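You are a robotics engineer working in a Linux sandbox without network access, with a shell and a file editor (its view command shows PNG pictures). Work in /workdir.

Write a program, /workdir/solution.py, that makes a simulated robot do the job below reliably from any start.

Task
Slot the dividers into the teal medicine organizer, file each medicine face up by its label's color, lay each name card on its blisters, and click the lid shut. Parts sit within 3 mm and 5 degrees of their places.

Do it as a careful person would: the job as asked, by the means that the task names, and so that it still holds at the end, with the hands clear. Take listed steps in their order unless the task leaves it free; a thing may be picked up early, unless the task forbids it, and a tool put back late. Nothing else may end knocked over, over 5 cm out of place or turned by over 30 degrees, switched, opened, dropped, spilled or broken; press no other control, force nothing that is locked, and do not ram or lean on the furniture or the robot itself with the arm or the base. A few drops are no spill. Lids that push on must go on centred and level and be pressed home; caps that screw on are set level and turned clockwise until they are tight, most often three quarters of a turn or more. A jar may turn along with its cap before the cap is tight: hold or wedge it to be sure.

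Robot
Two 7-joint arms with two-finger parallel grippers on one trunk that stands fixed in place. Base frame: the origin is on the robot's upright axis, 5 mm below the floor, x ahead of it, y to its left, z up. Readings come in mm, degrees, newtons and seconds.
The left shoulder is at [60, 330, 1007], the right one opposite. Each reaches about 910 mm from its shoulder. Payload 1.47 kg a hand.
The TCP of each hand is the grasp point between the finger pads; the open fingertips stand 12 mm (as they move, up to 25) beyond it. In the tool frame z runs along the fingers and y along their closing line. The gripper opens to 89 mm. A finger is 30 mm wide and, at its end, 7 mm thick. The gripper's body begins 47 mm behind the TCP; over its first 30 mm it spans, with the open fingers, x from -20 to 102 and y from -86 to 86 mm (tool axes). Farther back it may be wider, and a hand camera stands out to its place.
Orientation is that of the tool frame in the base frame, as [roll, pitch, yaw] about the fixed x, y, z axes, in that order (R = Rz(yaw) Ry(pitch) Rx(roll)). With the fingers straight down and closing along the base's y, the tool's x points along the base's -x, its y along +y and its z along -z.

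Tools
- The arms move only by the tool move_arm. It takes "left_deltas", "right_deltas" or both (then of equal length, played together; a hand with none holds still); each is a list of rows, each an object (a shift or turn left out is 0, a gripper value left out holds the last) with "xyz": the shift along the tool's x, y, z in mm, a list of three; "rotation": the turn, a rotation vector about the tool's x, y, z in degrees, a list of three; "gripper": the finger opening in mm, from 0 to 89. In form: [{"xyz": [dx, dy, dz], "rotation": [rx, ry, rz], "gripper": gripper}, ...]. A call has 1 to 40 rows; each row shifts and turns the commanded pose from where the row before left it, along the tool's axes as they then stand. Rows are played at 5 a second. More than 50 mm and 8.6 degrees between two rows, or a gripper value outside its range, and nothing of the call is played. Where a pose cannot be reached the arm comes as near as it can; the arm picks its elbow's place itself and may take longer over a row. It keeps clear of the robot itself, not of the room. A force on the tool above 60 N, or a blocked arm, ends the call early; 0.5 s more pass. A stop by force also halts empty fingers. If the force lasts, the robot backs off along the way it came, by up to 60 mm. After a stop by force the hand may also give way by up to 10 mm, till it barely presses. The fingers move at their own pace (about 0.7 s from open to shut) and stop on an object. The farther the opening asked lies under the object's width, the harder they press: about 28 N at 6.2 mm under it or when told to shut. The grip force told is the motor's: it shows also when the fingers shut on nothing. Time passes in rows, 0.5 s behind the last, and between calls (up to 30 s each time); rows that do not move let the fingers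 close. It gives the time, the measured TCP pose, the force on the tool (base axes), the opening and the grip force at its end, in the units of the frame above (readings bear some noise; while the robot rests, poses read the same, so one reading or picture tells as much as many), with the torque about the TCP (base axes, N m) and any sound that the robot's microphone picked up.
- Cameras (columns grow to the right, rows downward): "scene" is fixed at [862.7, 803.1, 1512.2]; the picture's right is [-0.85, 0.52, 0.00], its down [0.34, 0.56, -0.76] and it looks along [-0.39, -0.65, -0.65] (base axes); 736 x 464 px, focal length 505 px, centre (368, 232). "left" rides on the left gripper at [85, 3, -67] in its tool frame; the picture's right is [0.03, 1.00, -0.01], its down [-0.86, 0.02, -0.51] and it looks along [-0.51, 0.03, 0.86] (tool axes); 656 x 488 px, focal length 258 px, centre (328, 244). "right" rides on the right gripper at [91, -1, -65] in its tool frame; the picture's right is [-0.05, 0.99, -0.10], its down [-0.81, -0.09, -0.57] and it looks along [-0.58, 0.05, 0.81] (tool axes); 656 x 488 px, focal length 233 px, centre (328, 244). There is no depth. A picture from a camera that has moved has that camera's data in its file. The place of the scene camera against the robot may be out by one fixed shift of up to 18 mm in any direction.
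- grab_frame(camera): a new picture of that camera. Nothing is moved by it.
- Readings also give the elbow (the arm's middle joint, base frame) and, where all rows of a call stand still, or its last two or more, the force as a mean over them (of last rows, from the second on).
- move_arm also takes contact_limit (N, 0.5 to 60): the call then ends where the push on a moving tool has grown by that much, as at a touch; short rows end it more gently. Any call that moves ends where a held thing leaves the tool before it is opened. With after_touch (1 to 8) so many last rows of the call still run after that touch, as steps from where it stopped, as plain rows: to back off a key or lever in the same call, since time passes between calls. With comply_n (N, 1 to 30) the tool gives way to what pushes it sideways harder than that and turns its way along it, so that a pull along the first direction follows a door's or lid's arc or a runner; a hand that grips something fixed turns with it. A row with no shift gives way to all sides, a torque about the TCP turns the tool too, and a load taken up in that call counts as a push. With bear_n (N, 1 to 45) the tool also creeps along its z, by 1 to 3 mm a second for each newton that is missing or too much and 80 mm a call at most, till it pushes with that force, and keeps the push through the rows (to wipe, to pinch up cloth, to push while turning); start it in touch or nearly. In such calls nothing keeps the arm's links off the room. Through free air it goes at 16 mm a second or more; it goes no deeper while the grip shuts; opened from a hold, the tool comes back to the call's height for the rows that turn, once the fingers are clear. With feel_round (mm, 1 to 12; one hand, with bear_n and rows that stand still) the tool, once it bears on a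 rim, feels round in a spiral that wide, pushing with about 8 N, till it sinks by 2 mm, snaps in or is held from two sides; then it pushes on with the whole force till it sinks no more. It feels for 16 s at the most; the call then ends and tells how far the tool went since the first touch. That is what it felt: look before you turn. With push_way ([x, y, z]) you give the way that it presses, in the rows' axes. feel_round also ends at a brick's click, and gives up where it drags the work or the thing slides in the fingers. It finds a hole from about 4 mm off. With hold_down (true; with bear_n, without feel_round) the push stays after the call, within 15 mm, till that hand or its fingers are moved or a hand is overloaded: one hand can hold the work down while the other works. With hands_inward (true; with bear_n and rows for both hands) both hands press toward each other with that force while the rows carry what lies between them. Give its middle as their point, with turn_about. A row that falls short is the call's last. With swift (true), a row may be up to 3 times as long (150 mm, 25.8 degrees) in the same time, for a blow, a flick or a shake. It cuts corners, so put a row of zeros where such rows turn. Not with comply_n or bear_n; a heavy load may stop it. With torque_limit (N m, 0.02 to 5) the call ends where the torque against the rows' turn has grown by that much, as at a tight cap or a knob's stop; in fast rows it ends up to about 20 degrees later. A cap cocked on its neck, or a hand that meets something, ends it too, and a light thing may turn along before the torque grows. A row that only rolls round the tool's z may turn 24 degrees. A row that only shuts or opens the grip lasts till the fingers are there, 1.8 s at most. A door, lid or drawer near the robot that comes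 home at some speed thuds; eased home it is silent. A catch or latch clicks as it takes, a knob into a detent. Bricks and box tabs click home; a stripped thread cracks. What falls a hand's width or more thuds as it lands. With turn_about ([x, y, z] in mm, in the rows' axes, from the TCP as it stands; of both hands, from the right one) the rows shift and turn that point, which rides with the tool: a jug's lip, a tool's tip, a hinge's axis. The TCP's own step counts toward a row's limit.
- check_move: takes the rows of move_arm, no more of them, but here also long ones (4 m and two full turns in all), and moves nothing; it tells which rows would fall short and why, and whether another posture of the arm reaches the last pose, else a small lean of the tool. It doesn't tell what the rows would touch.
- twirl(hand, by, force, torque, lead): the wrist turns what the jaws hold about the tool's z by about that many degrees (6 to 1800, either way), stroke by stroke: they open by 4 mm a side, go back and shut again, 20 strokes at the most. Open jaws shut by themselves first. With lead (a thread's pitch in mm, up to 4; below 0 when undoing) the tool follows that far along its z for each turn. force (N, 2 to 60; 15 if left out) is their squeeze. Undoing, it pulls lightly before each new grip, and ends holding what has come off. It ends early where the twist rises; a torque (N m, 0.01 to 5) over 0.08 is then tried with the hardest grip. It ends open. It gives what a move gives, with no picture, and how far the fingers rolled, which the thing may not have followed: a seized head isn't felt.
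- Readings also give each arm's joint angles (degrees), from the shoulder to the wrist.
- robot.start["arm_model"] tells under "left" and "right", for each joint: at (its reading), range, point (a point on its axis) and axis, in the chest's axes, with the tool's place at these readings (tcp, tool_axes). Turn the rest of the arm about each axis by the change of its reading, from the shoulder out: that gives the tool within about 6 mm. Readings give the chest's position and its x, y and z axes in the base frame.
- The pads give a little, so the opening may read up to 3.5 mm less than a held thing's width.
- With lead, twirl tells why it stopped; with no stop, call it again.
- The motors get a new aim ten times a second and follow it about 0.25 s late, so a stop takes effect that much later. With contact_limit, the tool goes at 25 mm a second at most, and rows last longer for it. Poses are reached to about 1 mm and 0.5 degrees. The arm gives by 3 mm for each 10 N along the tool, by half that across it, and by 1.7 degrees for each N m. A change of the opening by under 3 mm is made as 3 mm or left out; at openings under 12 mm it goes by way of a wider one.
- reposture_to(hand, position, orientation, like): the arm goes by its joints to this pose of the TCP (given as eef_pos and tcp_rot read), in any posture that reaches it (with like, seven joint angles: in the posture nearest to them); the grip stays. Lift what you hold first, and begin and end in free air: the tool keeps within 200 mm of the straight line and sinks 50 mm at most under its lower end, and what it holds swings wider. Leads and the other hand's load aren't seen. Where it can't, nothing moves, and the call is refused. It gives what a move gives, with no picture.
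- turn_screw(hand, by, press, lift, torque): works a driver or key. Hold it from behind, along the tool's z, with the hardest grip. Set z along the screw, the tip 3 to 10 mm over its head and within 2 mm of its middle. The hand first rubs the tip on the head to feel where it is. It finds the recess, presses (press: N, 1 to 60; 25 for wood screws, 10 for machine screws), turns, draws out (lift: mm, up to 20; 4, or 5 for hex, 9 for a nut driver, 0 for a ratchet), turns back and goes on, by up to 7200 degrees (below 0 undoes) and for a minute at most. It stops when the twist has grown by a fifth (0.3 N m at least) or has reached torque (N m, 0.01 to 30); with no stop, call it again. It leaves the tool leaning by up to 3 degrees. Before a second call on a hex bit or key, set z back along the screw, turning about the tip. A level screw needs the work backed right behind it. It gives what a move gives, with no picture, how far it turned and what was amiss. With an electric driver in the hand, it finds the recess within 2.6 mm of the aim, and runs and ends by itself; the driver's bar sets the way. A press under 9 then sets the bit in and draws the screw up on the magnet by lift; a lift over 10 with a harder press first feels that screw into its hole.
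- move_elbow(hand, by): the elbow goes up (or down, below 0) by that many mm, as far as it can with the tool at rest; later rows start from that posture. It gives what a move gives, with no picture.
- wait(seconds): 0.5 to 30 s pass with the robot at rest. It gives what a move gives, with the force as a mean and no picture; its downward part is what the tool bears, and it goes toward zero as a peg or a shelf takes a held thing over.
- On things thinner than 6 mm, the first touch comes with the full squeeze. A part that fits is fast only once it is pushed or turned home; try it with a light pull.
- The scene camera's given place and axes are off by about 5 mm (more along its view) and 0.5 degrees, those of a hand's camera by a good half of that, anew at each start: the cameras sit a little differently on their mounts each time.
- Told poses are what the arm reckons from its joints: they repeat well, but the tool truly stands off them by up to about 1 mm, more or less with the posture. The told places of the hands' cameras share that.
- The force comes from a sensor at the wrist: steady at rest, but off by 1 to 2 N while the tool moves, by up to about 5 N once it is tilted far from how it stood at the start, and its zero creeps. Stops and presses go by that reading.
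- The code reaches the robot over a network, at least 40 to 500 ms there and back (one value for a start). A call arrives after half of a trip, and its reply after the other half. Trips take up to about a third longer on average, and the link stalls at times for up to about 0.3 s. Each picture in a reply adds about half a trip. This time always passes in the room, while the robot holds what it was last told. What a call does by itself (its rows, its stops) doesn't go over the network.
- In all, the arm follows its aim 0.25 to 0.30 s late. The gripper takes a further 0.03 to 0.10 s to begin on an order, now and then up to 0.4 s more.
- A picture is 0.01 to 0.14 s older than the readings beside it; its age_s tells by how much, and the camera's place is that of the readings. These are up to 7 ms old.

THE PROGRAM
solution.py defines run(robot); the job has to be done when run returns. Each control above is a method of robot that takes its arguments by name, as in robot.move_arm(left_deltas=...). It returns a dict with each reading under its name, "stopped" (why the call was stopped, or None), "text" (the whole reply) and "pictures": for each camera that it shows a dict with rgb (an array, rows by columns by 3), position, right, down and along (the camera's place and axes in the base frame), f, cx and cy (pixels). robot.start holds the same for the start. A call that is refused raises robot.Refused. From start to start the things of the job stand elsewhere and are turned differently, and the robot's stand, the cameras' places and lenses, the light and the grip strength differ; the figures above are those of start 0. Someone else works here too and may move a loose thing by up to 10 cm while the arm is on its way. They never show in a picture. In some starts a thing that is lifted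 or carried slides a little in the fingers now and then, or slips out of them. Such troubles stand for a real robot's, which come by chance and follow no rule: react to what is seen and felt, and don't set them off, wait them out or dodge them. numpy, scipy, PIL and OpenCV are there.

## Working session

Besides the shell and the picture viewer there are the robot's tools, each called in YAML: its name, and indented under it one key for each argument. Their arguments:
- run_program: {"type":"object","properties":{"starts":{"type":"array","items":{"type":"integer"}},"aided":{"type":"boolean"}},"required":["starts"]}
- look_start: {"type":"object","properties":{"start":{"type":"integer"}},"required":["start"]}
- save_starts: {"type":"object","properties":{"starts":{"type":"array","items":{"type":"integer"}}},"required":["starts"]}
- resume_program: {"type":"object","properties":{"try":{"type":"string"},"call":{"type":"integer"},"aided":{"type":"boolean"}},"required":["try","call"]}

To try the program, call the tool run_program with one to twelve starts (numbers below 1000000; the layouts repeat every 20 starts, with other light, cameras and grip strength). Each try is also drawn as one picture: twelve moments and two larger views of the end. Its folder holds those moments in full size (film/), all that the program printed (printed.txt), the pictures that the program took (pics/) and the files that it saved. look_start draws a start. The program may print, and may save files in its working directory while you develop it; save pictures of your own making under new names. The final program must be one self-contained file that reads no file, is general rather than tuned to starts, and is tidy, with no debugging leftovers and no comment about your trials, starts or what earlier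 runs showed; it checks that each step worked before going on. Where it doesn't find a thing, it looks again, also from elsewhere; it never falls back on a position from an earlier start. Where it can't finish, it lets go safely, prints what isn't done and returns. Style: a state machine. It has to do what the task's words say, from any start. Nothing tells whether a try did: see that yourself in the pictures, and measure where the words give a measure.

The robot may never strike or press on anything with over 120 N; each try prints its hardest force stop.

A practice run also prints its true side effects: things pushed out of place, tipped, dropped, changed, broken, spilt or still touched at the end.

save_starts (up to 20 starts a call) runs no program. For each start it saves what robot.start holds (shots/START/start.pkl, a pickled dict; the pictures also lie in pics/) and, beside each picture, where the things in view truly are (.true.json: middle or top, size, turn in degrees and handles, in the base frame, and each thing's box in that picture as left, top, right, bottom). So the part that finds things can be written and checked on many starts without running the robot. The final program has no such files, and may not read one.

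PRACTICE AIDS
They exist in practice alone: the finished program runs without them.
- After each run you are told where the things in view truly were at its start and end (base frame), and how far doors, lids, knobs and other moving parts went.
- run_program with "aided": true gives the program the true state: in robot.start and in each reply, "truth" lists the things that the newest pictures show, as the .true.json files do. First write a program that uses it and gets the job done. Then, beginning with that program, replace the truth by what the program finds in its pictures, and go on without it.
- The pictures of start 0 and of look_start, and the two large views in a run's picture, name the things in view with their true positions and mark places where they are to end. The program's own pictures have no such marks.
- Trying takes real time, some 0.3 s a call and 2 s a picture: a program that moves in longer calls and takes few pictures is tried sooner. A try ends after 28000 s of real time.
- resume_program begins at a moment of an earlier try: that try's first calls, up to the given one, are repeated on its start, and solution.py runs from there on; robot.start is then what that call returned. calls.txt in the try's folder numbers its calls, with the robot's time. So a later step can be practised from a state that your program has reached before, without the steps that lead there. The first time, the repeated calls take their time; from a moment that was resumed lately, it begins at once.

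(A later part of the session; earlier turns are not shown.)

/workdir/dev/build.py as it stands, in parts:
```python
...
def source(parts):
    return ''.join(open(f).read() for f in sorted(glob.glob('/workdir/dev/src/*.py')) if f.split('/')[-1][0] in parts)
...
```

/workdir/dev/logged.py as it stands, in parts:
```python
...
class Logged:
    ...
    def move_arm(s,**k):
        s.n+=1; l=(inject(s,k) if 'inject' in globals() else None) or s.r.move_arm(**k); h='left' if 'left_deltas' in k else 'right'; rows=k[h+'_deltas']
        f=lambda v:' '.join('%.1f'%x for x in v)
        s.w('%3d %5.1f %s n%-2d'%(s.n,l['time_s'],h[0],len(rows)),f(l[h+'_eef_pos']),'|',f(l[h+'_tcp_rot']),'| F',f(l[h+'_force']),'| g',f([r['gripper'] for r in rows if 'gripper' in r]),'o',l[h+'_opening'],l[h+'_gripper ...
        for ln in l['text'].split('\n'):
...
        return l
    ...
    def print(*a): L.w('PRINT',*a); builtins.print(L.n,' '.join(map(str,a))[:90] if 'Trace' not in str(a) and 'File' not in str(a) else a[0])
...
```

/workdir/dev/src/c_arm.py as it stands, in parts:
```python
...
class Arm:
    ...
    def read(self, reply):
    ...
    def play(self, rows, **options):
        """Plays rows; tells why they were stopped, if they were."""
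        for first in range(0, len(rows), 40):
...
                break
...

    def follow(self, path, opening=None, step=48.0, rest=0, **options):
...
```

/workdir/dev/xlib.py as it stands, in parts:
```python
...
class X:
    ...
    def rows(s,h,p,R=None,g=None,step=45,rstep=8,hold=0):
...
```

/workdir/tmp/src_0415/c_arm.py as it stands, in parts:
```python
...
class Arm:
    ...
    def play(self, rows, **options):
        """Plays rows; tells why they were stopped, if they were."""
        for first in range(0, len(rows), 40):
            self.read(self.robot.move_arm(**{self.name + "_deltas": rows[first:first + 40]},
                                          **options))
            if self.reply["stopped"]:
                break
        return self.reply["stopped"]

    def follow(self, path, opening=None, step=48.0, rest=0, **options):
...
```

```bash
cd /workdir && python3 - <<'E'
p='dev/src/c_arm.py'
s=open(p).read()
old='''            self.read(self.robot.move_arm(**{self.name + "_deltas": rows[first:first + 40]},
                                          **options))
            if self.reply["stopped"]:
                break
        return self.reply["stopped"]
'''
new='''            reply = self.robot.move_arm(**{self.name + "_deltas": rows[first:first + 40]}, **options)
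            self.read(reply)
            if reply["stopped"]:
                break
        return reply["stopped"]
'''
assert old in s
open(p,'w').write(s.replace(old,new))
E
cat dev/src/a_geometry.py dev/src/b_parts.py; cat dev/build.py dev/truth.py dev/logged.py dev/inject.py dev/x_div.py
```

```text
"""Fill the teal medicine organizer: dividers, medicines, name cards, then the lid.

Lengths are in mm, angles in degrees, forces in N; a pose is a 4 x 4 matrix.
The organizer's own frame lies on the counter under its middle, with x toward
the hinge and y along the rows of compartments.
"""
import collections
import contextlib
import copy
import enum
import functools
import itertools
from dataclasses import dataclass, field, replace

import cv2
import numpy as np
from numpy.linalg import inv, norm
from scipy.ndimage import binary_closing, binary_fill_holes, binary_opening
from scipy.optimize import least_squares, linear_sum_assignment
from scipy.signal import fftconvolve
from scipy.spatial.transform import Rotation


# --------------------------------------------------------------------------
# Geometry
# --------------------------------------------------------------------------

def shift(x=0.0, y=0.0, z=0.0):
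    pose = np.eye(4)
    pose[:3, 3] = x, y, z
    return pose


def turn(axis, degrees):
    i, j = {"x": (1, 2), "y": (2, 0), "z": (0, 1)}[axis]
    cos, sin = np.cos(np.radians(degrees)), np.sin(np.radians(degrees))
    pose = np.eye(4)
    pose[i, i], pose[i, j], pose[j, i], pose[j, j] = cos, -sin, sin, cos
    return pose


def spin(vector):
    """The turn that a rotation vector in degrees stands for."""
    pose = np.eye(4)
    pose[:3, :3] = cv2.Rodrigues(np.radians(np.asarray(vector, float)))[0]
    return pose


def spin_of(pose):
    return Rotation.from_matrix(pose[:3, :3]).as_rotvec(degrees=True)


def level(x, y, z, yaw):
    return shift(x, y, z) @ turn("z", yaw)


def heading(pose):
    return np.degrees(np.arctan2(pose[1, 0], pose[0, 0]))


def tilt(pose):
    return np.degrees(np.arccos(np.clip(pose[2, 2], -1, 1)))


def moved(pose, points):
    return np.asarray(points, float) @ pose[:3, :3].T + pose[:3, 3]


def apart(first, second):
    return norm(first[:3, 3] - second[:3, 3])


def askew(first, second):
    return norm(spin_of(inv(first) @ second))


def wrap(angle, period=360.0):
    return (angle + period / 2) % period - period / 2


def unit(vectors):
    return vectors / (norm(vectors, axis=-1, keepdims=True) + 1e-9)


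def block(xs, ys, zs):
    """A cuboid, as the matrix that maps the cube from -1 to 1 onto it."""
    spans = np.array([xs, ys, zs], float)
    return shift(*spans.mean(axis=1)) @ np.diag([*np.ptp(spans, axis=1) / 2, 1])


def swollen(blocks, margin):
    blocks = np.array(blocks)
    blocks[..., :3, :3] *= 1 + margin / norm(blocks[..., :3, :3], axis=-2, keepdims=True)
    return blocks


def clearance(movers, obstacles, enough=25.0):
    """The least gap between two sets of cuboids, by their separating axes."""
    movers = movers.reshape(-1, 4, 4)
    offsets = obstacles[None, :, :3, 3] - movers[:, None, :3, 3]
    radii = [norm(blocks[:, :3, :3], axis=(1, 2)) for blocks in (movers, obstacles)]
    i, j = np.nonzero(norm(offsets, axis=-1) - radii[0][:, None] - radii[1] < enough)
    ours, theirs = movers[i, :3, :3].swapaxes(1, 2), obstacles[j, :3, :3].swapaxes(1, 2)
    edges = np.concatenate([ours, theirs], axis=1)
    crosses = np.cross(ours[:, :, None], theirs[:, None]).reshape(-1, 9, 3)
    axes = unit(np.concatenate([edges, crosses], axis=1))
    gaps = (np.abs(axes @ offsets[i, j][:, :, None])[..., 0]
            - np.abs(axes @ edges.swapaxes(1, 2)).sum(axis=-1))
    return gaps.max(axis=1).min(initial=enough)


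# --------------------------------------------------------------------------
# The things of the job, and the gripper
# --------------------------------------------------------------------------

@dataclass(frozen=True)
class Kind:
    """A sort of thing. Its frame is at its middle; it is gripped across its y."""
    name: str
    size: tuple
    bites: tuple = ()   # how far the fingertips may go below its top, best first
    gentle: float = 0   # the grip force that is enough for it, if it is delicate
    round: bool = False
    rests: tuple = (0,)  # how high above the counter it may be found lying

    @property
    def block(self):
        return np.diag([*np.divide(self.size, 2), 1])

    @property
    def broadside(self):
        """A frame in it whose z is its least extent, and its size in that frame."""
        frame = turn("x", 90 * (self.size[1] < self.size[2]))
        return frame, np.abs(self.size @ frame[:3, :3]).round(3)

    @property
    def spins(self):
        """Turns about its upright axis that leave its shape as it is."""
        return range(0, 360, 15 if self.round else 180)


DIVIDER = Kind("divider", (69, 2, 36), (20, 14), rests=(5, 0))
CARTON = Kind("carton", (54, 32, 24), (16, 9), gentle=1.5)
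TUB = Kind("tub", (38, 38, 32), (18, 10), round=True)
POT = Kind("pot", (35, 35, 24.4), (16, 9), round=True)
BUNDLE = Kind("blister bundle", (48, 32, 21.2), (15, 10), gentle=1.5)
CARD = Kind("name card", (50, 38, 1.5), (8, 5), gentle=1.2, rests=(14, 0))
HOLDER = Kind("divider holder", (128, 60, 15))

MEDICINES = {"red": CARTON, "purple": TUB, "yellow": POT,
             "blue": BUNDLE, "green": BUNDLE, "pink": BUNDLE}

HALF_DEPTH, HALF_WIDTH, RIM, WALL, FLOOR = 75.0, 115.0, 42.0, 2.0, 4.0
ROWS, COLUMNS, SLOTS = (-36.8, 36.8), (-75.5, 0.0, 75.5), (-37.75, 37.75)
HINGE = shift(76.5, 0, 43)
LID_LENGTH, LID_TOP = 156.0, 45.0

ORGANIZER = np.array(
    [block((x - WALL / 2, x + WALL / 2), (-HALF_WIDTH, HALF_WIDTH), (0, RIM))
     for x in (WALL / 2 - HALF_DEPTH, 0, HALF_DEPTH - WALL / 2)]
    + [block((-HALF_DEPTH, HALF_DEPTH), (s * HALF_WIDTH, s * (HALF_WIDTH - WALL)), (0, RIM))
       for s in (-1, 1)])
DOWN = turn("y", 180)


def lid_frame(angle):
    """In the organizer's frame: x from the hinge to the lid's edge, z to its inside."""
    return HINGE @ turn("y", angle - 180)


def fingertip(opening):
    """How far the fingertips stand beyond the tool's point."""
    return np.interp(opening, (0, 10, 20, 35, 50, 70, 89), (25, 25.5, 25.5, 24.9, 23.3, 19, 12.6))


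@functools.cache
def gripper_blocks(opening):
    gap, tip = opening / 2, fingertip(opening)
    knuckle = np.array([0, np.interp(opening, (0, 40, 89), (51, 69, 86)),
                        np.interp(opening, (0, 40, 89), (-36, -45, -70))])
    link = knuckle - (0, gap + 14, tip - 38)
    finger = np.array([
        block((-15, 15), (gap, gap + 7), (tip - 37, tip)),
        block((-9, 9), (gap + 7, gap + 15), (tip - 45, tip - 8)),
        shift(*knuckle) @ turn("x", np.degrees(np.arctan2(link[2], link[1])))
        @ block((-8, 8), (-norm(link), 0), (-14, 0)),
        block((-8, 8), (40, knuckle[1]), (knuckle[2] - 30, knuckle[2]))])
    body = [block((-22, 30), (-52, 52), (-80, -45)),
            block((-38, 38), (-52, 52), (-150, -80)),
            block((-42, 42), (-42, 42), (-290, -150)),
            block((-56, -32), (-16, 16), (-115, -77)),
            block((74, 114), (-16, 16), (-95, -60)),
            block((37, 90), (-13, 13), (-125, -85))]
    return np.concatenate([finger, turn("z", 180) @ finger, body])


@dataclass(eq=False)
class Thing:
    kind: Kind
    colour: str
    pose: np.ndarray

    @property
    def fallen(self):
        return tilt(self.pose) > 15


@dataclass(eq=False)
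class Errand:
    """One thing to be brought to its seat, a pose in the organizer's frame."""
    kind: Kind
    colour: str
    seat: np.ndarray
    stage: int
    tries: int = 0
    placings: int = 0
    set_down: bool = False
    done: bool = False

    def __str__(self):
        return f"{self.colour} {self.kind.name}"

    def wants(self, thing):
        return (thing.kind, thing.colour) == (self.kind, self.colour)


def list_errands(labels):
    """The dividers, then the medicines by their labels' colours, then the cards on the blisters."""
    errands = [Errand(DIVIDER, "white", shift(x, y, FLOOR + DIVIDER.size[2] / 2), 0)
               for x in ROWS[::-1] for y in SLOTS[::-1]]
    for colour, kind in MEDICINES.items():
        floor = level(*labels[colour], FLOOR, -90)
        errands.append(Errand(kind, colour, floor @ shift(z=kind.size[2] / 2), 1))
        if kind is BUNDLE:
            errands.append(Errand(CARD, colour, floor @ shift(z=kind.size[2] + CARD.size[2] / 2), 2))
    return sorted(errands, key=lambda errand: errand.stage)


@dataclass
class Scene:
    """What is known of the counter: the organizer, its lid, the loose things, the errands."""
    box: np.ndarray = None
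    lid: float = 120.0
    labels: dict = field(default_factory=dict)
    things: list = field(default_factory=list)
    errands: list = field(default_factory=list)
    shunned: list = field(default_factory=list)     # poses of the tool at which a grip failed

    @property
    def counter(self):
        return self.box[2, 3]

    def loose(self, kind):
        return [thing for thing in self.things if thing.kind is kind]

    def contains(self, pose):
        x, y, _ = np.abs(moved(inv(self.box), pose[:3, 3]))
        return x < HALF_DEPTH and y < HALF_WIDTH

    def astray(self, thing):
        """Whether a thing has fallen, or is a divider that stands on its edge outside the holder."""
        return thing.fallen or (thing.kind is DIVIDER and thing.pose[2, 3] < self.counter + 20.5)

    def offset(self, pose, errand):
        """How far a pose is off an errand's seat, and by what angle."""
        error = inv(self.box @ errand.seat) @ pose
        yaw = 0 if errand.kind.round else wrap(heading(error), 180 if errand.kind is DIVIDER else 90)
        return max(norm(error[:2, 3]), abs(error[2, 3])), max(tilt(error), abs(yaw))

    def contents(self):
        """The organizer's walls and what has been put between them, in its frame."""
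        filed = [e.seat @ e.kind.block for e in self.errands if e.done]
        return np.array([*ORGANIZER, *filed])

    def obstacles(self, but=None, lid=True):
        fixed = [*self.contents(), block((-900, 900), (-900, 900), (-50, -2))]
        if lid:
            fixed.append(lid_frame(self.lid)
                         @ block((0, LID_LENGTH + 8), (-HALF_WIDTH - 3, HALF_WIDTH + 3), (-4, 4)))
        loose = [t.pose @ t.kind.block for t in self.things if t is not but]
        return np.array([*(self.box @ np.array(fixed)), *loose])


import sys,glob
def source(parts):
    return ''.join(open(f).read() for f in sorted(glob.glob('/workdir/dev/src/*.py')) if f.split('/')[-1][0] in parts)
def module(parts='abcdefgh'):
    import types
    m=types.ModuleType('sol'); sys.modules['sol']=m
    s=source(parts); open('/tmp/sol_%s.py'%parts,'w').write(s)
    exec(compile(s,'/tmp/sol_%s.py'%parts,'exec'),m.__dict__); return m
if __name__=='__main__':
    s=source(sys.argv[1]).rstrip()+'\n'
    for f in sys.argv[2:]: s+='\n\n'+open(f).read()
    compile(s,'s','exec'); open('/workdir/solution.py','w').write(s); print(s.count('\n'),'lines')
NAMES={'divider holder':(HOLDER,'wood'),'white divider':(DIVIDER,'white'),'cold and cough carton':(CARTON,'red'),'antacid tub':(TUB,'purple'),'lip gel pot':(POT,'yellow'),
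 'blue blister bundle':(BUNDLE,'blue'),'green blister bundle':(BUNDLE,'green'),'pink blister bundle':(BUNDLE,'pink'),
 'cramp relief card':(CARD,'blue'),'gas relief card':(CARD,'green'),'allergy relief card':(CARD,'pink')}
TRUE_CELLS={'pink':(0,0),'green':(0,1),'blue':(0,2),'yellow':(1,0),'purple':(1,1),'red':(1,2)}
def true_box(truth):
    for t in truth:
        if t['name']=='teal medicine organizer': return level(*t['centre'][:2],(t['centre'][2]+sum(t['foot_top_z']))/3-21,t['yaw']+90)@shift(.5)
def true_things(truth):
    out=[]
    for t in truth:
        if t['name'] in NAMES:
            k,c=NAMES[t['name']]
            th=Thing(k,c,level(*t['centre'][:2],(t['centre'][2]+sum(t['foot_top_z']))/3,0 if k.round else t['yaw']+(90 if k is DIVIDER else 0))); th.tilt=t['tilt']; out.append(th)
    return out
def true_errands():
    E=[Errand(DIVIDER,'white',shift(x,y,FLOOR+18),0) for x in ROWS[::-1] for y in SLOTS[::-1]]
    for c,k in MEDICINES.items():
        r,col=TRUE_CELLS[c]; E.append(Errand(k,c,level(ROWS[r],COLUMNS[col],FLOOR+k.size[2]/2,-90),1))
    for c,k in MEDICINES.items():
        r,col=TRUE_CELLS[c]
        if k is BUNDLE: E.append(Errand(CARD,c,level(ROWS[r],COLUMNS[col],FLOOR+21.2+.75,-90),2))
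    return E
import pickle, builtins, copy, traceback, time as _time
class Logged:
    def __init__(s,r):
        s.r=r; s.start=r.start; s.Refused=r.Refused; s.f=open('log.txt','w'); s.n=0; s.pics=[]; s.job=None; s.state=''
    def w(s,*a): builtins.print(*a,file=s.f,flush=True)
    def move_arm(s,**k):
        s.n+=1; l=(inject(s,k) if 'inject' in globals() else None) or s.r.move_arm(**k); h='left' if 'left_deltas' in k else 'right'; rows=k[h+'_deltas']
        f=lambda v:' '.join('%.1f'%x for x in v)
        s.w('%3d %5.1f %s n%-2d'%(s.n,l['time_s'],h[0],len(rows)),f(l[h+'_eef_pos']),'|',f(l[h+'_tcp_rot']),'| F',f(l[h+'_force']),'| g',f([r['gripper'] for r in rows if 'gripper' in r]),'o',l[h+'_opening'],l[h+'_gripper_force'],'el %.0f j %.0f %.0f %.0f %.0f tw %.0f'%(l[h+'_elbow'][2],*np.take(l[h+'_joint angles'],[0,1,2,4]),l[h+'_joint angles'][6]+180),' '.join('%s=%s'%(a[:4],b) for a,b in k.items() if 'deltas' not in a),'STOP '+l['stopped'][11:].replace('the force on the tool changed by as much as was asked','force').replace('the commanded pose is now the measured one','')[:90] if l['stopped'] else '')
        for ln in l['text'].split('\n'):
            if not ln.startswith(('time_s','left_','right_','chest','truth','stopped in','stops so far')) and 'joints allow' not in ln: s.w('      TEXT',ln[:200])
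        return l
    def __getattr__(s,name):
        def call(**k):
            s.n+=1; l=getattr(s.r,name)(**k); s.w('%3d'%s.n,name,str(k)[:80],l.get('stopped')); return l
        return call
    def grab_frame(s,camera):
        s.n+=1; l=s.r.grab_frame(camera=camera); j=s.job
        s.pics.append(dict(eyes={a.name:(e.mount,e.gains) for a,e in j.eyes.items()},n=s.n,cam=camera,state=s.state,truth=l.get('truth'),opening=j.arm.opening if j.arm else 89,tool=j.arm.pose if j.arm else None,holding=bool(j.held),hold=j.held.hold if j.held else j.plan.grips[0].hold if j.plan else None,
            errand=j.scene.errands.index(j.errand) if j.errand else None,thing=j.thing.pose if j.thing else None,box=j.scene.box,lid=j.scene.lid,
            things=[(t.kind.name,t.colour,t.pose) for t in j.scene.things],errands=[(e.kind.name,e.colour,e.seat,e.done) for e in j.scene.errands]))
        s.w('%3d pic'%s.n,camera); return l
def run(robot):
    global print
    if 'RESUME' in globals(): robot.start['pictures']={c:robot.grab_frame(camera=c)['pictures'][c] for c in('left','right')}
    L=Logged(robot); job=L.job=Job(L)
    if 'RESUME' in globals(): RESUME(job)
    def print(*a): L.w('PRINT',*a); builtins.print(L.n,' '.join(map(str,a))[:90] if 'Trace' not in str(a) and 'File' not in str(a) else a[0])
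    for st in State:
        if hasattr(job,st.value):
            def wrapped(f=getattr(job,st.value),name=st.value):
                L.state=name; t=_time.process_time()
                if name!='choose': L.w('--',name,job.errand if name=='approach' else '', 'cost %.0f lean %.0f'%(job.plan.cost,tilt(job.thing.pose@job.plan.grips[0].hold@DOWN)) if name=='approach' else '')
                return f()
            setattr(job,st.value,wrapped)
    for a in job.arms:
        def follow(path,*x,a=a,f=a.follow,**k):
            r=f(path,*x,**k); L.w('      err',np.round((inv(path[-1])@a.pose)[:3,3],1),np.round(spin_of(inv(path[-1])@a.pose),1)); return r
        a.follow=follow
    global fit_organizer,settle,fit_thing
    def fo(views,scene,f=fit_organizer):
        r=f(views,scene); B=true_box(L.pics[-1]['truth'] or [])
        L.w('      BOX %.2f %d'%(r.share,r.count),'moved %.1f'%apart(r.pose,scene.box),*([] if B is None else ['E',np.round((inv(B)@r.pose)[:3,3],1),round(heading(inv(B)@r.pose),1)])); return r
    def rep(tag,r,kind,colour):
        T=[t for t in true_things(L.pics[-1]['truth'] or []) if t.kind is kind and t.colour==colour]
        if r is None: return L.w('     ',tag,kind.name,None)
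        E=inv(min(T,key=lambda t:apart(t.pose,r.pose)).pose)@r.pose if T else None
        L.w('     ',tag,kind.name,'%.2f %d'%(r.share,r.count),'off %.1f %.1f'%job.scene.offset(r.pose,job.errand),*([] if E is None else ['E',np.round(E[:3,3],1),round(wrap(heading(E),180),1)*(not kind.round)]))
    def se(views,kind,colour,*a,f=settle):
        r=f(views,kind,colour,*a)
        if L.state=='approach': rep('FIT',r,kind,colour)
        return r
    def ft(views,kind,colour,*a,f=fit_thing,**k):
        r=f(views,kind,colour,*a,**k)
        if L.state=='check': rep('CHK',r,kind,colour)
        return r
    fit_organizer,settle,fit_thing=fo,se,ft
    try: job.run()
    except Exception: print(traceback.format_exc()[-600:])
    else:
        T=robot.grab_frame(camera='scene').get('truth'); B=true_box(T or [])
        if B is not None:
            sc=Scene(box=B); o=[]
            for t in true_things(T):
                if t.kind is not HOLDER: o.append((*min(sc.offset(t.pose,e) for e in job.scene.errands if e.wants(t)),t.tilt,t.colour[:2]+t.kind.name[0]))
            o.sort(reverse=True); L.w('END',o); builtins.print('END n%d'%len(o),*('%s %.1f'%(x[3],x[0]) for x in o[:3]),'yaw %.0f tilt %d'%(max(x[1] for x in o),max(x[2] for x in o)))
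    finally:
        pickle.dump(dict(pics=L.pics,start={k:v for k,v in robot.start.items() if k!='pictures'}),open('log.pkl','wb'))
_I=dict(plan=None,at=None,n=0,rng=None)
def inject(s,k):
    j=s.job; I=_I
    if I['rng'] is None: I['rng']=np.random.default_rng(int(s.start['pictures']['left']['rgb'].sum())%100000)
    if not j.held or s.state not in('grasp','carry'): return None
    rng=I['rng']
    if I['plan'] is not j.plan:
        I['plan']=j.plan; I['at']=('grasp' if rng.random()<.25 else 'carry') if want_drop(j,I['n'],rng) else None
    if I['at']!=s.state: return None
    h='left' if 'left_deltas' in k else 'right'; rows=[dict(r) for r in k[h+'_deltas']]
    i=int(rng.integers(2,4)) if s.state=='grasp' else int(rng.integers(len(rows)))
    rows[i]['gripper']=min(89,j.arm.opening+20); I['at']=None; I['n']+=1
    l=dict(s.r.move_arm(**{h+'_deltas':rows[:i+3]})); l['stopped']='stopped in injected: the held thing left the tool'; return l
def want_drop(j,n,rng): return j.thing.kind is DIVIDER and n<2 and rng.random()<.55
```

```bash
cd /workdir && cat dev/src/d_planner.py
```

```text
# --------------------------------------------------------------------------
# Planning
# --------------------------------------------------------------------------

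STANDOFF = 62.0     # how far before a thing or a seat the hand stops to look
GIVE = 2.0          # by which the loose organizer yields to fingers that reach into it

# With their costs: squarely like the label, tipped a little away from the lid, or crosswise.
SEATINGS = (0, np.eye(4)), (8, shift(z=1) @ turn("x", 4)), (45, turn("z", 90))


@dataclass(eq=False)
class Grip:
    """How one hand holds a thing."""
    cost: float
    arm: Arm
    hold: np.ndarray    # the tool's pose in the thing's frame
    width: float        # of the thing between the fingers
    opening: float      # of the fingers on their way to it
    flat: bool = False  # by the edges of something that lies flat


@dataclass
class Plan:
    """How a thing gets to its seat: in one hand, or changing hands at meeting poses."""
    cost: float
    grips: tuple
    seat: np.ndarray
    meetings: tuple = ()


def cheapest(options):
    """The cheapest of some grips or plans; None if none is possible."""
    return min((option for option in options if option and option.cost < np.inf),
               key=lambda option: option.cost, default=None)


def backed_off(tool, distance=STANDOFF):
    return tool @ shift(z=-distance)


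def raised(tool, distance=STANDOFF):
    return shift(z=distance) @ tool


def release_opening(width):
    return max(14.0, width + 3.0)


def holds(kind, offsets=(0, -9, 9)):
    """Ways to hold a kind, leaning about the closing line, with their costs; cheapest first."""
    options = []
    for (rank, bite), lean, offset in itertools.product(
            enumerate(kind.bites), range(-40, 41, 5), (0,) if kind.round else offsets):
        pivot = min(bite - 1, 10)
        corner = 0 if bite > 1 else 15 * np.sign(lean)
        hold = (shift(offset, 0, kind.size[2] / 2 - bite + pivot) @ turn("y", lean) @ DOWN
                @ shift(corner, 0, pivot - fingertip(kind.size[1])))
        options.append((5 * rank + abs(lean) / 5 + (lean / 15) ** 2 + (abs(offset) + abs(corner)) / 2,
                        hold))
    return sorted(options, key=lambda option: option[0])


def aspects(kind):
    """A kind as other kinds, in other frames: one for each side and way to grip it from there."""
    for order, side in itertools.product(itertools.permutations(range(3)), (1, -1)):
        frame = np.eye(4)[:, [*order, 3]]
        frame[:3, 2] *= side
        frame[:3, 0] = np.cross(frame[:3, 1], frame[:3, 2])
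        length, width, height = np.take(kind.size, order)
        if width < 75:
            yield replace(kind, size=(length, width, height), round=False,
                          bites=(15, 9) if height > 5 else (1,)), frame


def crowding(gap, ample):
    """The cost of passing something with so small a gap."""
    return np.inf if gap < 0.2 else 30 * max(0, 1 - gap / ample) ** 2


def exposure(arm, tool, scene):
    """The cost of a low camera beyond the work, where things are not measured."""
    camera = moved(inv(scene.box) @ tool, (110, 0, -60))
    beyond = camera[0] - max(HALF_DEPTH, moved(inv(scene.box), tool[:3, 3])[0] + 20)
    return max(0, beyond) / 20 * np.clip((150 - camera[2]) / 60, 0, 2)


def rate_pick(arm, thing, hold, width, scene, obstacles, bound=np.inf):
    """The grip that takes a thing with a hold, unless it costs more than the bound."""
    tool, best = thing.pose @ hold, None
    way = np.array([backed_off(tool, distance) for distance in np.linspace(0, STANDOFF, 4)])
    cost = (max(arm.strain(way[0]), arm.strain(way[-1])) + exposure(arm, tool, scene)
            + sum(40 for other in scene.shunned if apart(tool, other) < 12 and askew(tool, other) < 18))
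    inside = scene.contains(thing.pose)
    margins = {10: 0, 6: 1} if thing.fallen else {18: 0, 12: 1, 7: 2}
    for margin, extra in (margins | ({3.5: 15} if inside else {})).items():
        if cost + extra < bound and tilt(tool @ DOWN) < 52:
            gap = clearance(way[:, None] @ gripper_blocks(width + margin), obstacles) + GIVE * inside
            if cost + extra + crowding(gap, 7) < bound:
                bound = cost + extra + crowding(gap, 7)
                best = Grip(bound, arm, hold, width, width + margin)
    return best


def rate_places(arm, errand, hold, scene, obstacles):
    """The seat turned each way round in which a hold can set the thing down, with the cost."""
    gripper = gripper_blocks(release_opening(errand.kind.size[1]))
    seatings = SEATINGS[:1] if errand.kind is DIVIDER or errand.kind.round else SEATINGS
    for (cost, seating), angle in itertools.product(seatings, errand.kind.spins):
        seat = errand.seat @ seating @ turn("z", angle)
        way = np.array([raised(scene.box @ seat @ hold, d) for d in np.linspace(0, STANDOFF, 4)])
        cost += max(arm.strain(way[0]), arm.strain(way[-1]))
        if cost < np.inf:
            cost += crowding(clearance(way[:, None] @ gripper, obstacles), 5)
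        if cost < np.inf:
            yield cost, seat


def plan_transfer(arms, thing, errand, scene):
    """The best way for one hand to take a thing to its seat, or None."""
    kind, obstacles = thing.kind, scene.obstacles(but=thing)
    best = Plan(np.inf, (), errand.seat)
    for (cost, hold), arm in itertools.product(holds(kind), arms):
        cost += norm(thing.pose[:3, 3] - arm.shoulder) / 100
        places = list(rate_places(arm, errand, hold, scene, obstacles)) if cost < best.cost else []
        bound = max((best.cost - cost - place_cost for place_cost, _ in places), default=0)
        for angle in kind.spins if bound > 0 else ():
            grip = rate_pick(arm, thing, turn("z", angle) @ hold, kind.size[1], scene, obstacles, bound)
            for place_cost, seat in places if grip else ():
                seat = seat @ turn("z", -angle)
                swing = abs(heading(inv(thing.pose) @ scene.box @ seat)) / (15 if kind is CARD else 120)
                best = cheapest([best, Plan(cost + grip.cost + place_cost + swing, (grip,), seat)]) or best
    return cheapest([best])


def find_meeting(giver, taker, scene, obstacles):
    """A pose of the thing in free air at which each hand leans to its own side, or None."""
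    left, right = (-grip.hold[:3, 2] for grip in sorted((giver, taker), key=lambda g: -g.arm.side))
    across = unit(left - right)
    up = unit(left + right + 0.001 * np.cross(across, giver.hold[:3, 0]))
    axes = np.eye(4)
    axes[:3, :3] = np.cross(across, up), across, up
    best = 30, None
    for y, yaw, pitch in itertools.product((-170, 0, 170), (0, -25, 25), (0, -25, 25)):
        pose = level(*moved(scene.box, (-35, y, 150)), yaw) @ turn("y", pitch) @ axes
        cost = (abs(yaw) + abs(pitch)) / 10 + abs(pose[1, 3]) / 40
        for grip, distance in itertools.product((giver, taker), (0, STANDOFF)):
            tool = backed_off(pose @ grip.hold, distance)
            cost += grip.arm.strain(tool)
            if cost < best[0]:
                cost += crowding(clearance(tool @ gripper_blocks(grip.opening), obstacles), 20)
        if cost < best[0]:
            best = cost, pose
    return best[1]


def first_grips(arms, thing, scene, obstacles):
    """Every way to take a thing as it lies, cheapest first."""
    grips = []
    for arm, (aspect, frame) in itertools.product(arms, aspects(thing.kind)):
        end = max(aspect.size[0] / 2 - 11, 9)
        options = holds(aspect, (0, -end, end)) if (thing.pose @ frame)[2, 2] > 0.35 else ()
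        for (cost, hold), angle in itertools.product(options, (0, 180)):
            grip = rate_pick(arm, thing, frame @ turn("z", angle) @ hold, aspect.size[1], scene, obstacles)
            if grip:
                flat = aspect.size[2] < 5
                grips.append(replace(grip, cost=grip.cost + cost * (1 + flat) + 15 * flat, flat=flat))
    return sorted(grips, key=lambda grip: grip.cost)


def middle_grips(arm, kind):
    """Ways to hold a thing squarely from any side while the other hand changes its grip."""
    return [Grip(cost, arm, frame @ turn("z", angle) @ hold, aspect.size[1], aspect.size[1] + 16)
            for aspect, frame in aspects(kind) if aspect.size[2] > 5
            for cost, hold in holds(aspect)[:1] for angle in (0, 180)]


def last_grips(arms, errand, scene, obstacles):
    """Ways to hold a thing for setting it down, each with its seat, cheapest first."""
    kind, options = errand.kind, []
    for arm, (cost, hold) in itertools.product(arms, holds(kind)):
        places = rate_places(arm, errand, hold, scene, obstacles)
        place_cost, seat = min(places, key=lambda place: place[0], default=(np.inf, None))
        for angle in range(0, 360, 90 if kind.round else 180) if place_cost < np.inf else ():
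            grip = Grip(cost + place_cost, arm, turn("z", angle) @ hold, kind.size[1], kind.size[1] + 16)
            options.append((grip, seat @ turn("z", -angle)))
    return sorted(options, key=lambda option: option[0].cost)


def plan_handover(arms, thing, errand, scene):
    """A way to take a thing as it lies and pass it from hand to hand, once or twice; or None."""
    @functools.cache
    def meeting(*grips):
        hands = [np.concatenate([backed_off(grip.hold, distance) @ gripper_blocks(grip.opening)
                                 for distance in (0, 25)]) for grip in grips]
        return find_meeting(*grips, scene, obstacles) if clearance(*hands, enough=3) > 2 else None

    obstacles = scene.obstacles(but=thing)
    firsts, lasts = first_grips(arms, thing, scene, obstacles), last_grips(arms, errand, scene, obstacles)
    middles = [grip for arm in arms for grip in middle_grips(arm, thing.kind)]
    chains = [((first, last), seat) for first in firsts[:120] for last, seat in lasts[:80]]
    chains += [((first, middle, last), seat)
               for first in firsts[:30] for middle in middles for last, seat in lasts[:20]]
    plans = [Plan(sum(30 + grip.cost for grip in grips) - 30, grips, seat) for grips, seat in chains
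             if all(giver.arm is not taker.arm for giver, taker in itertools.pairwise(grips))]
    for plan in sorted(plans, key=lambda plan: plan.cost):
        if all(meeting(*pair) is not None for pair in itertools.pairwise(plan.grips)):
            return replace(plan, meetings=tuple(meeting(*pair) for pair in itertools.pairwise(plan.grips)))
    return None


def plan_errand(arms, thing, errand, scene):
    plan = plan_transfer(arms, thing, errand, scene)
    if plan and plan.cost < 80:
        return plan
    return cheapest([plan, plan_handover(arms, thing, errand, scene)])


def plan_drag(arms, thing, scene):
    """An arm and two poses for sliding a flat thing with the fingertips to where there is room."""
    (frame, size), obstacles = thing.kind.broadside, scene.obstacles(but=thing)
    x, y, z = thing.pose[:3, 3]
    start, plate = level(x, y, scene.counter + 8, heading(thing.pose @ frame)), np.diag([*size / 2, 1])
    pinches = [turn("z", angle) @ backed_off(DOWN, fingertip(width + 7)) @ gripper_blocks(width + 7)[:8]
               for angle, width in ((90, size[0]), (0, size[1]))]
    ends = []
    for slide in itertools.product(range(-32, 33, 8), range(-32, 33, 8), (0,), (0, -25, 25)):
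        way = np.array([start @ level(*np.multiply(slide, part)) for part in (0.5, 1)])
        if way[1, 0, 3] >= min(x, scene.box[0, 3] - 50) and clearance(way @ plate, obstacles) > -1:
            room = max(clearance(way[1] @ pinch, obstacles, enough=8) for pinch in pinches)
            ends.append((abs(norm(slide) - 15) / 5 - 3 * room, way[1]))
    best = np.inf, None, None
    for (cost, end), arm, yaw in itertools.product(sorted(ends, key=lambda end: end[0])[:12],
                                                   arms, range(0, 360, 30)):
        tools = np.array([level(*pose[:2, 3], max(z, scene.counter + 4) + fingertip(0), heading(pose) + yaw)
                          @ DOWN for pose in (start, end)])
        cost += (max(map(arm.strain, [*tools, raised(tools[0])])) + apart(arm.pose, start) / 200
                 + crowding(clearance(tools[:, None] @ gripper_blocks(0), obstacles), 6))
        if cost < best[0]:
            best = cost, arm, tools
    if best[1] is None:
        raise Setback(f"the fallen {thing.kind.name} cannot be got at")
    return best[1:]


def plan_route(arm, target, movers, scene, obstacles):
    """Poses that take the hand to the target, round the lid and the last joint's dead zone."""
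    ends = arm.stance, arm.stance_of(target)
    wanted = min(8, *(clearance(pose @ movers, obstacles) - 1 for pose in (arm.pose, target)))

    def detours(stance):
        outward = np.sign(moved(inv(scene.box), stance[:3])[1])
        for x, y, z in ((0, 0, 0), (0, 0, 30), (-60, 0, 0), (0, 60, 0), (-70, 60, 30),
                        (-130, 20, 0), (-30, 0, 120), (-200, 40, 20), (-60, 110, 60)):
            yield np.array([*scene.box[:3, :3] @ (x, outward * y, z), 0, 0, 0])

    best = -np.inf, None
    for leave, arrive in sorted(itertools.product(*map(detours, ends)),
                                key=lambda pair: norm(pair[0]) + norm(pair[1])):
        corners = ends[0], ends[0] + leave, ends[1] + arrive, ends[1]
        path = []
        for a, b in zip(corners, corners[1:]):
            yaw = arm.azimuth(b) - arm.azimuth(a) + arm.side * (b[3] - a[3])
            count = int(np.ceil(max(norm(b[:3] - a[:3]) / 44, norm((yaw, *(b - a)[4:])) / 7.2)))
            path += [arm.pose_at(stance) for stance in np.linspace(a, b, count + 1)[1:]]
        path = path or [target]
        if all(160 < arm.posture(pose)[0] < arm.REACH + 2 for pose in path):
            gap = clearance(np.array(path)[:, None] @ movers, obstacles)
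            if gap >= wanted:
                return path
            best = max(best, (gap, path), key=lambda option: option[0])
    if best[0] < 1:
        raise Setback(f"the {arm.name} hand finds no clear way")
    return best[1]


def plan_swing(arms, scene):
    """An arm and its poses for taking the lid's edge between the fingers and leading it down.

    The poses are: over the edge, astride it, with the lid nearly upright, the same with
    the fingers narrowed to a loose cage, and from there along the lid's arc.
    """
    def pose(angle, opening, across, side, lean, slack=3.0):
        edge = moved(lid_frame(angle), (LID_LENGTH, across, 0))
        return (scene.box @ shift(*edge) @ turn("y", -lean) @ turn("z", -90 * side) @ DOWN
                @ shift(0, side * (slack - opening / 2), 17 - fingertip(opening)))

    best = np.inf, None, None
    upright = min(scene.lid, 104)
    for arm, across, side, lean in itertools.product(arms, (-85, -45, 45, 85), (-1, 1), range(0, 30, 5)):
        astride = pose(scene.lid, 80, across, side, lean, slack=13)
        poses = [backed_off(astride, 36), astride, pose(upright, 80, across, side, lean),
                 pose(upright, 24, across, side, lean)]
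        poses += [pose(angle, 24, across, side, np.interp(angle, (15, 85), (35, lean)),
                       np.interp(angle, (60, 100), (18, 3)))
                  for angle in np.linspace(upright, 14, 16)[1:]]
        cost = max(map(arm.strain, poses)) + lean + abs(across) / 40 \
            + abs(arm.posture(astride)[1] - arm.stance[3]) / 90 + apart(arm.pose, astride) / 200
        if cost < best[0]:
            best = cost, arm, poses
    if best[1] is None:
        raise Setback("the lid's edge is out of reach")
    return best[1:]
```

```bash
cd /workdir && cat > dev/lint.py <<'E'
import ast,sys,builtins,symtable,re
sys.path.insert(0,'/workdir/dev'); import build
s=build.source('abcdefgh'); tree=ast.parse(s)
top=symtable.symtable(s,'s','exec'); G={x.get_name() for x in top.get_symbols() if x.is_assigned() or x.is_imported() or x.is_namespace()}
def walk(t):
    for x in t.get_symbols():
        n=x.get_name()
        if x.is_global() and x.is_referenced() and n not in G and not hasattr(builtins,n): print('undefined',n,'in',t.get_name())
        if t.get_type()=='function' and x.is_local() and not x.is_referenced() and not n.startswith(('_','.')) and n!='self' and not any(n in [y.get_name() for y in c.get_symbols() if y.is_free()] for c in t.get_children()): print('unused local',n,'in',t.get_name())
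    for c in t.get_children(): walk(c)
walk(top)
for n in G:
    if len(re.findall(r'\b%s\b'%n,s))<2: print('unused global',n)
defined=set(); used={}
for n in ast.walk(tree):
    if isinstance(n,ast.Attribute): (defined.add(n.attr) if isinstance(n.ctx,ast.Store) else used.setdefault(n.attr,n.lineno))
    if isinstance(n,ast.ClassDef):
        for b in n.body:
            if isinstance(b,ast.FunctionDef): defined.add(b.name)
            elif isinstance(b,(ast.Assign,ast.AnnAssign)):
                for x in ast.walk(b):
                    if isinstance(x,ast.Name) and isinstance(x.ctx,ast.Store): defined.add(x.id)
import numpy,cv2,itertools,functools,collections,contextlib,copy,enum
from scipy.spatial.transform import Rotation
known=set().union(*map(dir,(numpy,numpy.ndarray,numpy.linalg,cv2,itertools,functools,collections,collections.Counter,contextlib,copy,enum,Rotation,list,dict,str,set)))
print('unknown attrs',[a for a in used if a not in defined and a not in known])
print('unused attrs',[a for a in defined if a not in used and not a.startswith('__') and '"%s"'%a not in s])
print('long lines',sum(len(l)>100 for l in s.split('\n')),'max',max(map(len,s.split('\n'))))
E
python3 dev/lint.py; python3 dev/build.py abcdefgh dev/truth.py dev/logged.py
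```

```text
unused local kind in loose
unused local but in obstacles
unused local arm in exposure
unused local hold in rate_places
unused local scene in rate_places
unused local arm in middle_grips
unused local lasts in plan_handover
unused local middles in plan_handover
unused local grip in meeting
unused local z in plan_drag
unused local yaw in plan_drag
unused local views in search
unused local model in search
unused local model in refine
unused local drop in find_organizer
unused local side in find_organizer
unused local views in lid_angle
unused local box in lid_angle
unused local model in lid_angle
unused local view in read_labels
unused local bands in read_labels
unused local x in read_labels
unused local y in read_labels
unused local angles in fit_thing
unused local near in find_holder
unused local views in fallen_guesses
unused local end in squareness
unused local edge in squareness
unused local near in find_fallen
unused local screens in with_fallen
unused local plates in with_fallen
unused local filed in take_stock
unused local plan in choose
unused local gape in press_lid
unknown attrs ['x', 'start', 'move_arm', 'Refused', 'reposture_to', 'grab_frame', 'value']
unused attrs []
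long lines 41 max 109
1975 lines
```

run_program:
  starts: [305]
  aided: true

```text
start 305: the program ran to its end; ended at 465 s after 287 calls; force stops 0; side effects: none; picture: runs/017_start305/film.png
truly, at the start (base frame, mm): teal medicine organizer middle [508.0, 175.0, 842.0], turned -82.0 degrees; white divider middle [478.0, -54.0, 844.0], turned 94.0 degrees; white divider middle [480.0, -86.0, 844.0], turned 94.0 degrees; white divider middle [482.0, -118.0, 844.0], turned 94.0 degrees; white divider middle [484.0, -149.0, 844.0], turned 94.0 degrees; cold and cough carton middle [438.0, 459.0, 833.0], turned -49.0 degrees; antacid tub middle [533.0, 367.0, 837.0], turned 176.0 degrees; lip gel pot middle [372.0, 505.0, 833.0], turned -2.0 degrees; blue blister bundle middle [403.0, 330.0, 832.0], turned -157.0 degrees; cramp relief card middle [624.0, -126.0, 837.0], turned -95.0 degrees; green blister bundle middle [378.0, 404.0, 832.0], turned -145.0 degrees; gas relief card middle [638.0, 28.0, 837.0], turned -95.0 degrees; pink blister bundle middle [561.0, 585.0, 832.0], turned 152.0 degrees; allergy relief card middle [631.0, -49.0, 837.0], turned -95.0 degrees; divider holder middle [481.0, -102.0, 829.0], turned -86.0 degrees; card rest middle [631.0, -49.0, 829.0], turned -95.0 degrees
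truly, at the end (base frame, mm): teal medicine organizer middle [514.0, 174.0, 842.0], turned -83.0 degrees; white divider middle [547.0, 217.0, 843.0], turned 97.0 degrees; white divider middle [556.0, 142.0, 843.0], turned 97.0 degrees; white divider middle [483.0, 132.0, 843.0], turned 97.0 degrees; white divider middle [474.0, 207.0, 843.0], turned 98.0 degrees; cold and cough carton middle [541.0, 254.0, 837.0], turned -83.0 degrees; antacid tub middle [551.0, 178.0, 841.0], turned 173.0 degrees; lip gel pot middle [561.0, 104.0, 837.0], turned -18.0 degrees; blue blister bundle middle [469.0, 244.0, 836.0], turned -82.0 degrees; cramp relief card middle [470.0, 243.0, 847.0], turned -82.0 degrees; green blister bundle middle [478.0, 171.0, 836.0], turned -83.0 degrees; gas relief card middle [480.0, 169.0, 847.0], turned -82.0 degrees; pink blister bundle middle [488.0, 96.0, 836.0], turned 97.0 degrees; allergy relief card middle [489.0, 96.0, 847.0], turned -83.0 degrees; sponge middle [646.0, 668.0, 838.0]
truly, parts that move: teal medicine organizer lid turns from 0 (shut) to 122 (open) degrees: 122 at the start, -0 to 122 on the way, -0 at the end; scale tare button slides from 0 (shut) to 2 (open) mm: -0 at the start, -0 to -0 on the way, -0 at the end; thermometer key slides from 0 (shut) to 1 (open) mm: -0 at the start, -0 to -0 on the way, -0 at the end; print key slides from 0 (shut) to 2 (open) mm: -0 at the start, -0 to -0 on the way, -0 at the end
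286 The organizer is filled and shut.
END n12 pin 2.3 grn 2.1 bln 2.0 yaw 1 tilt 0
```

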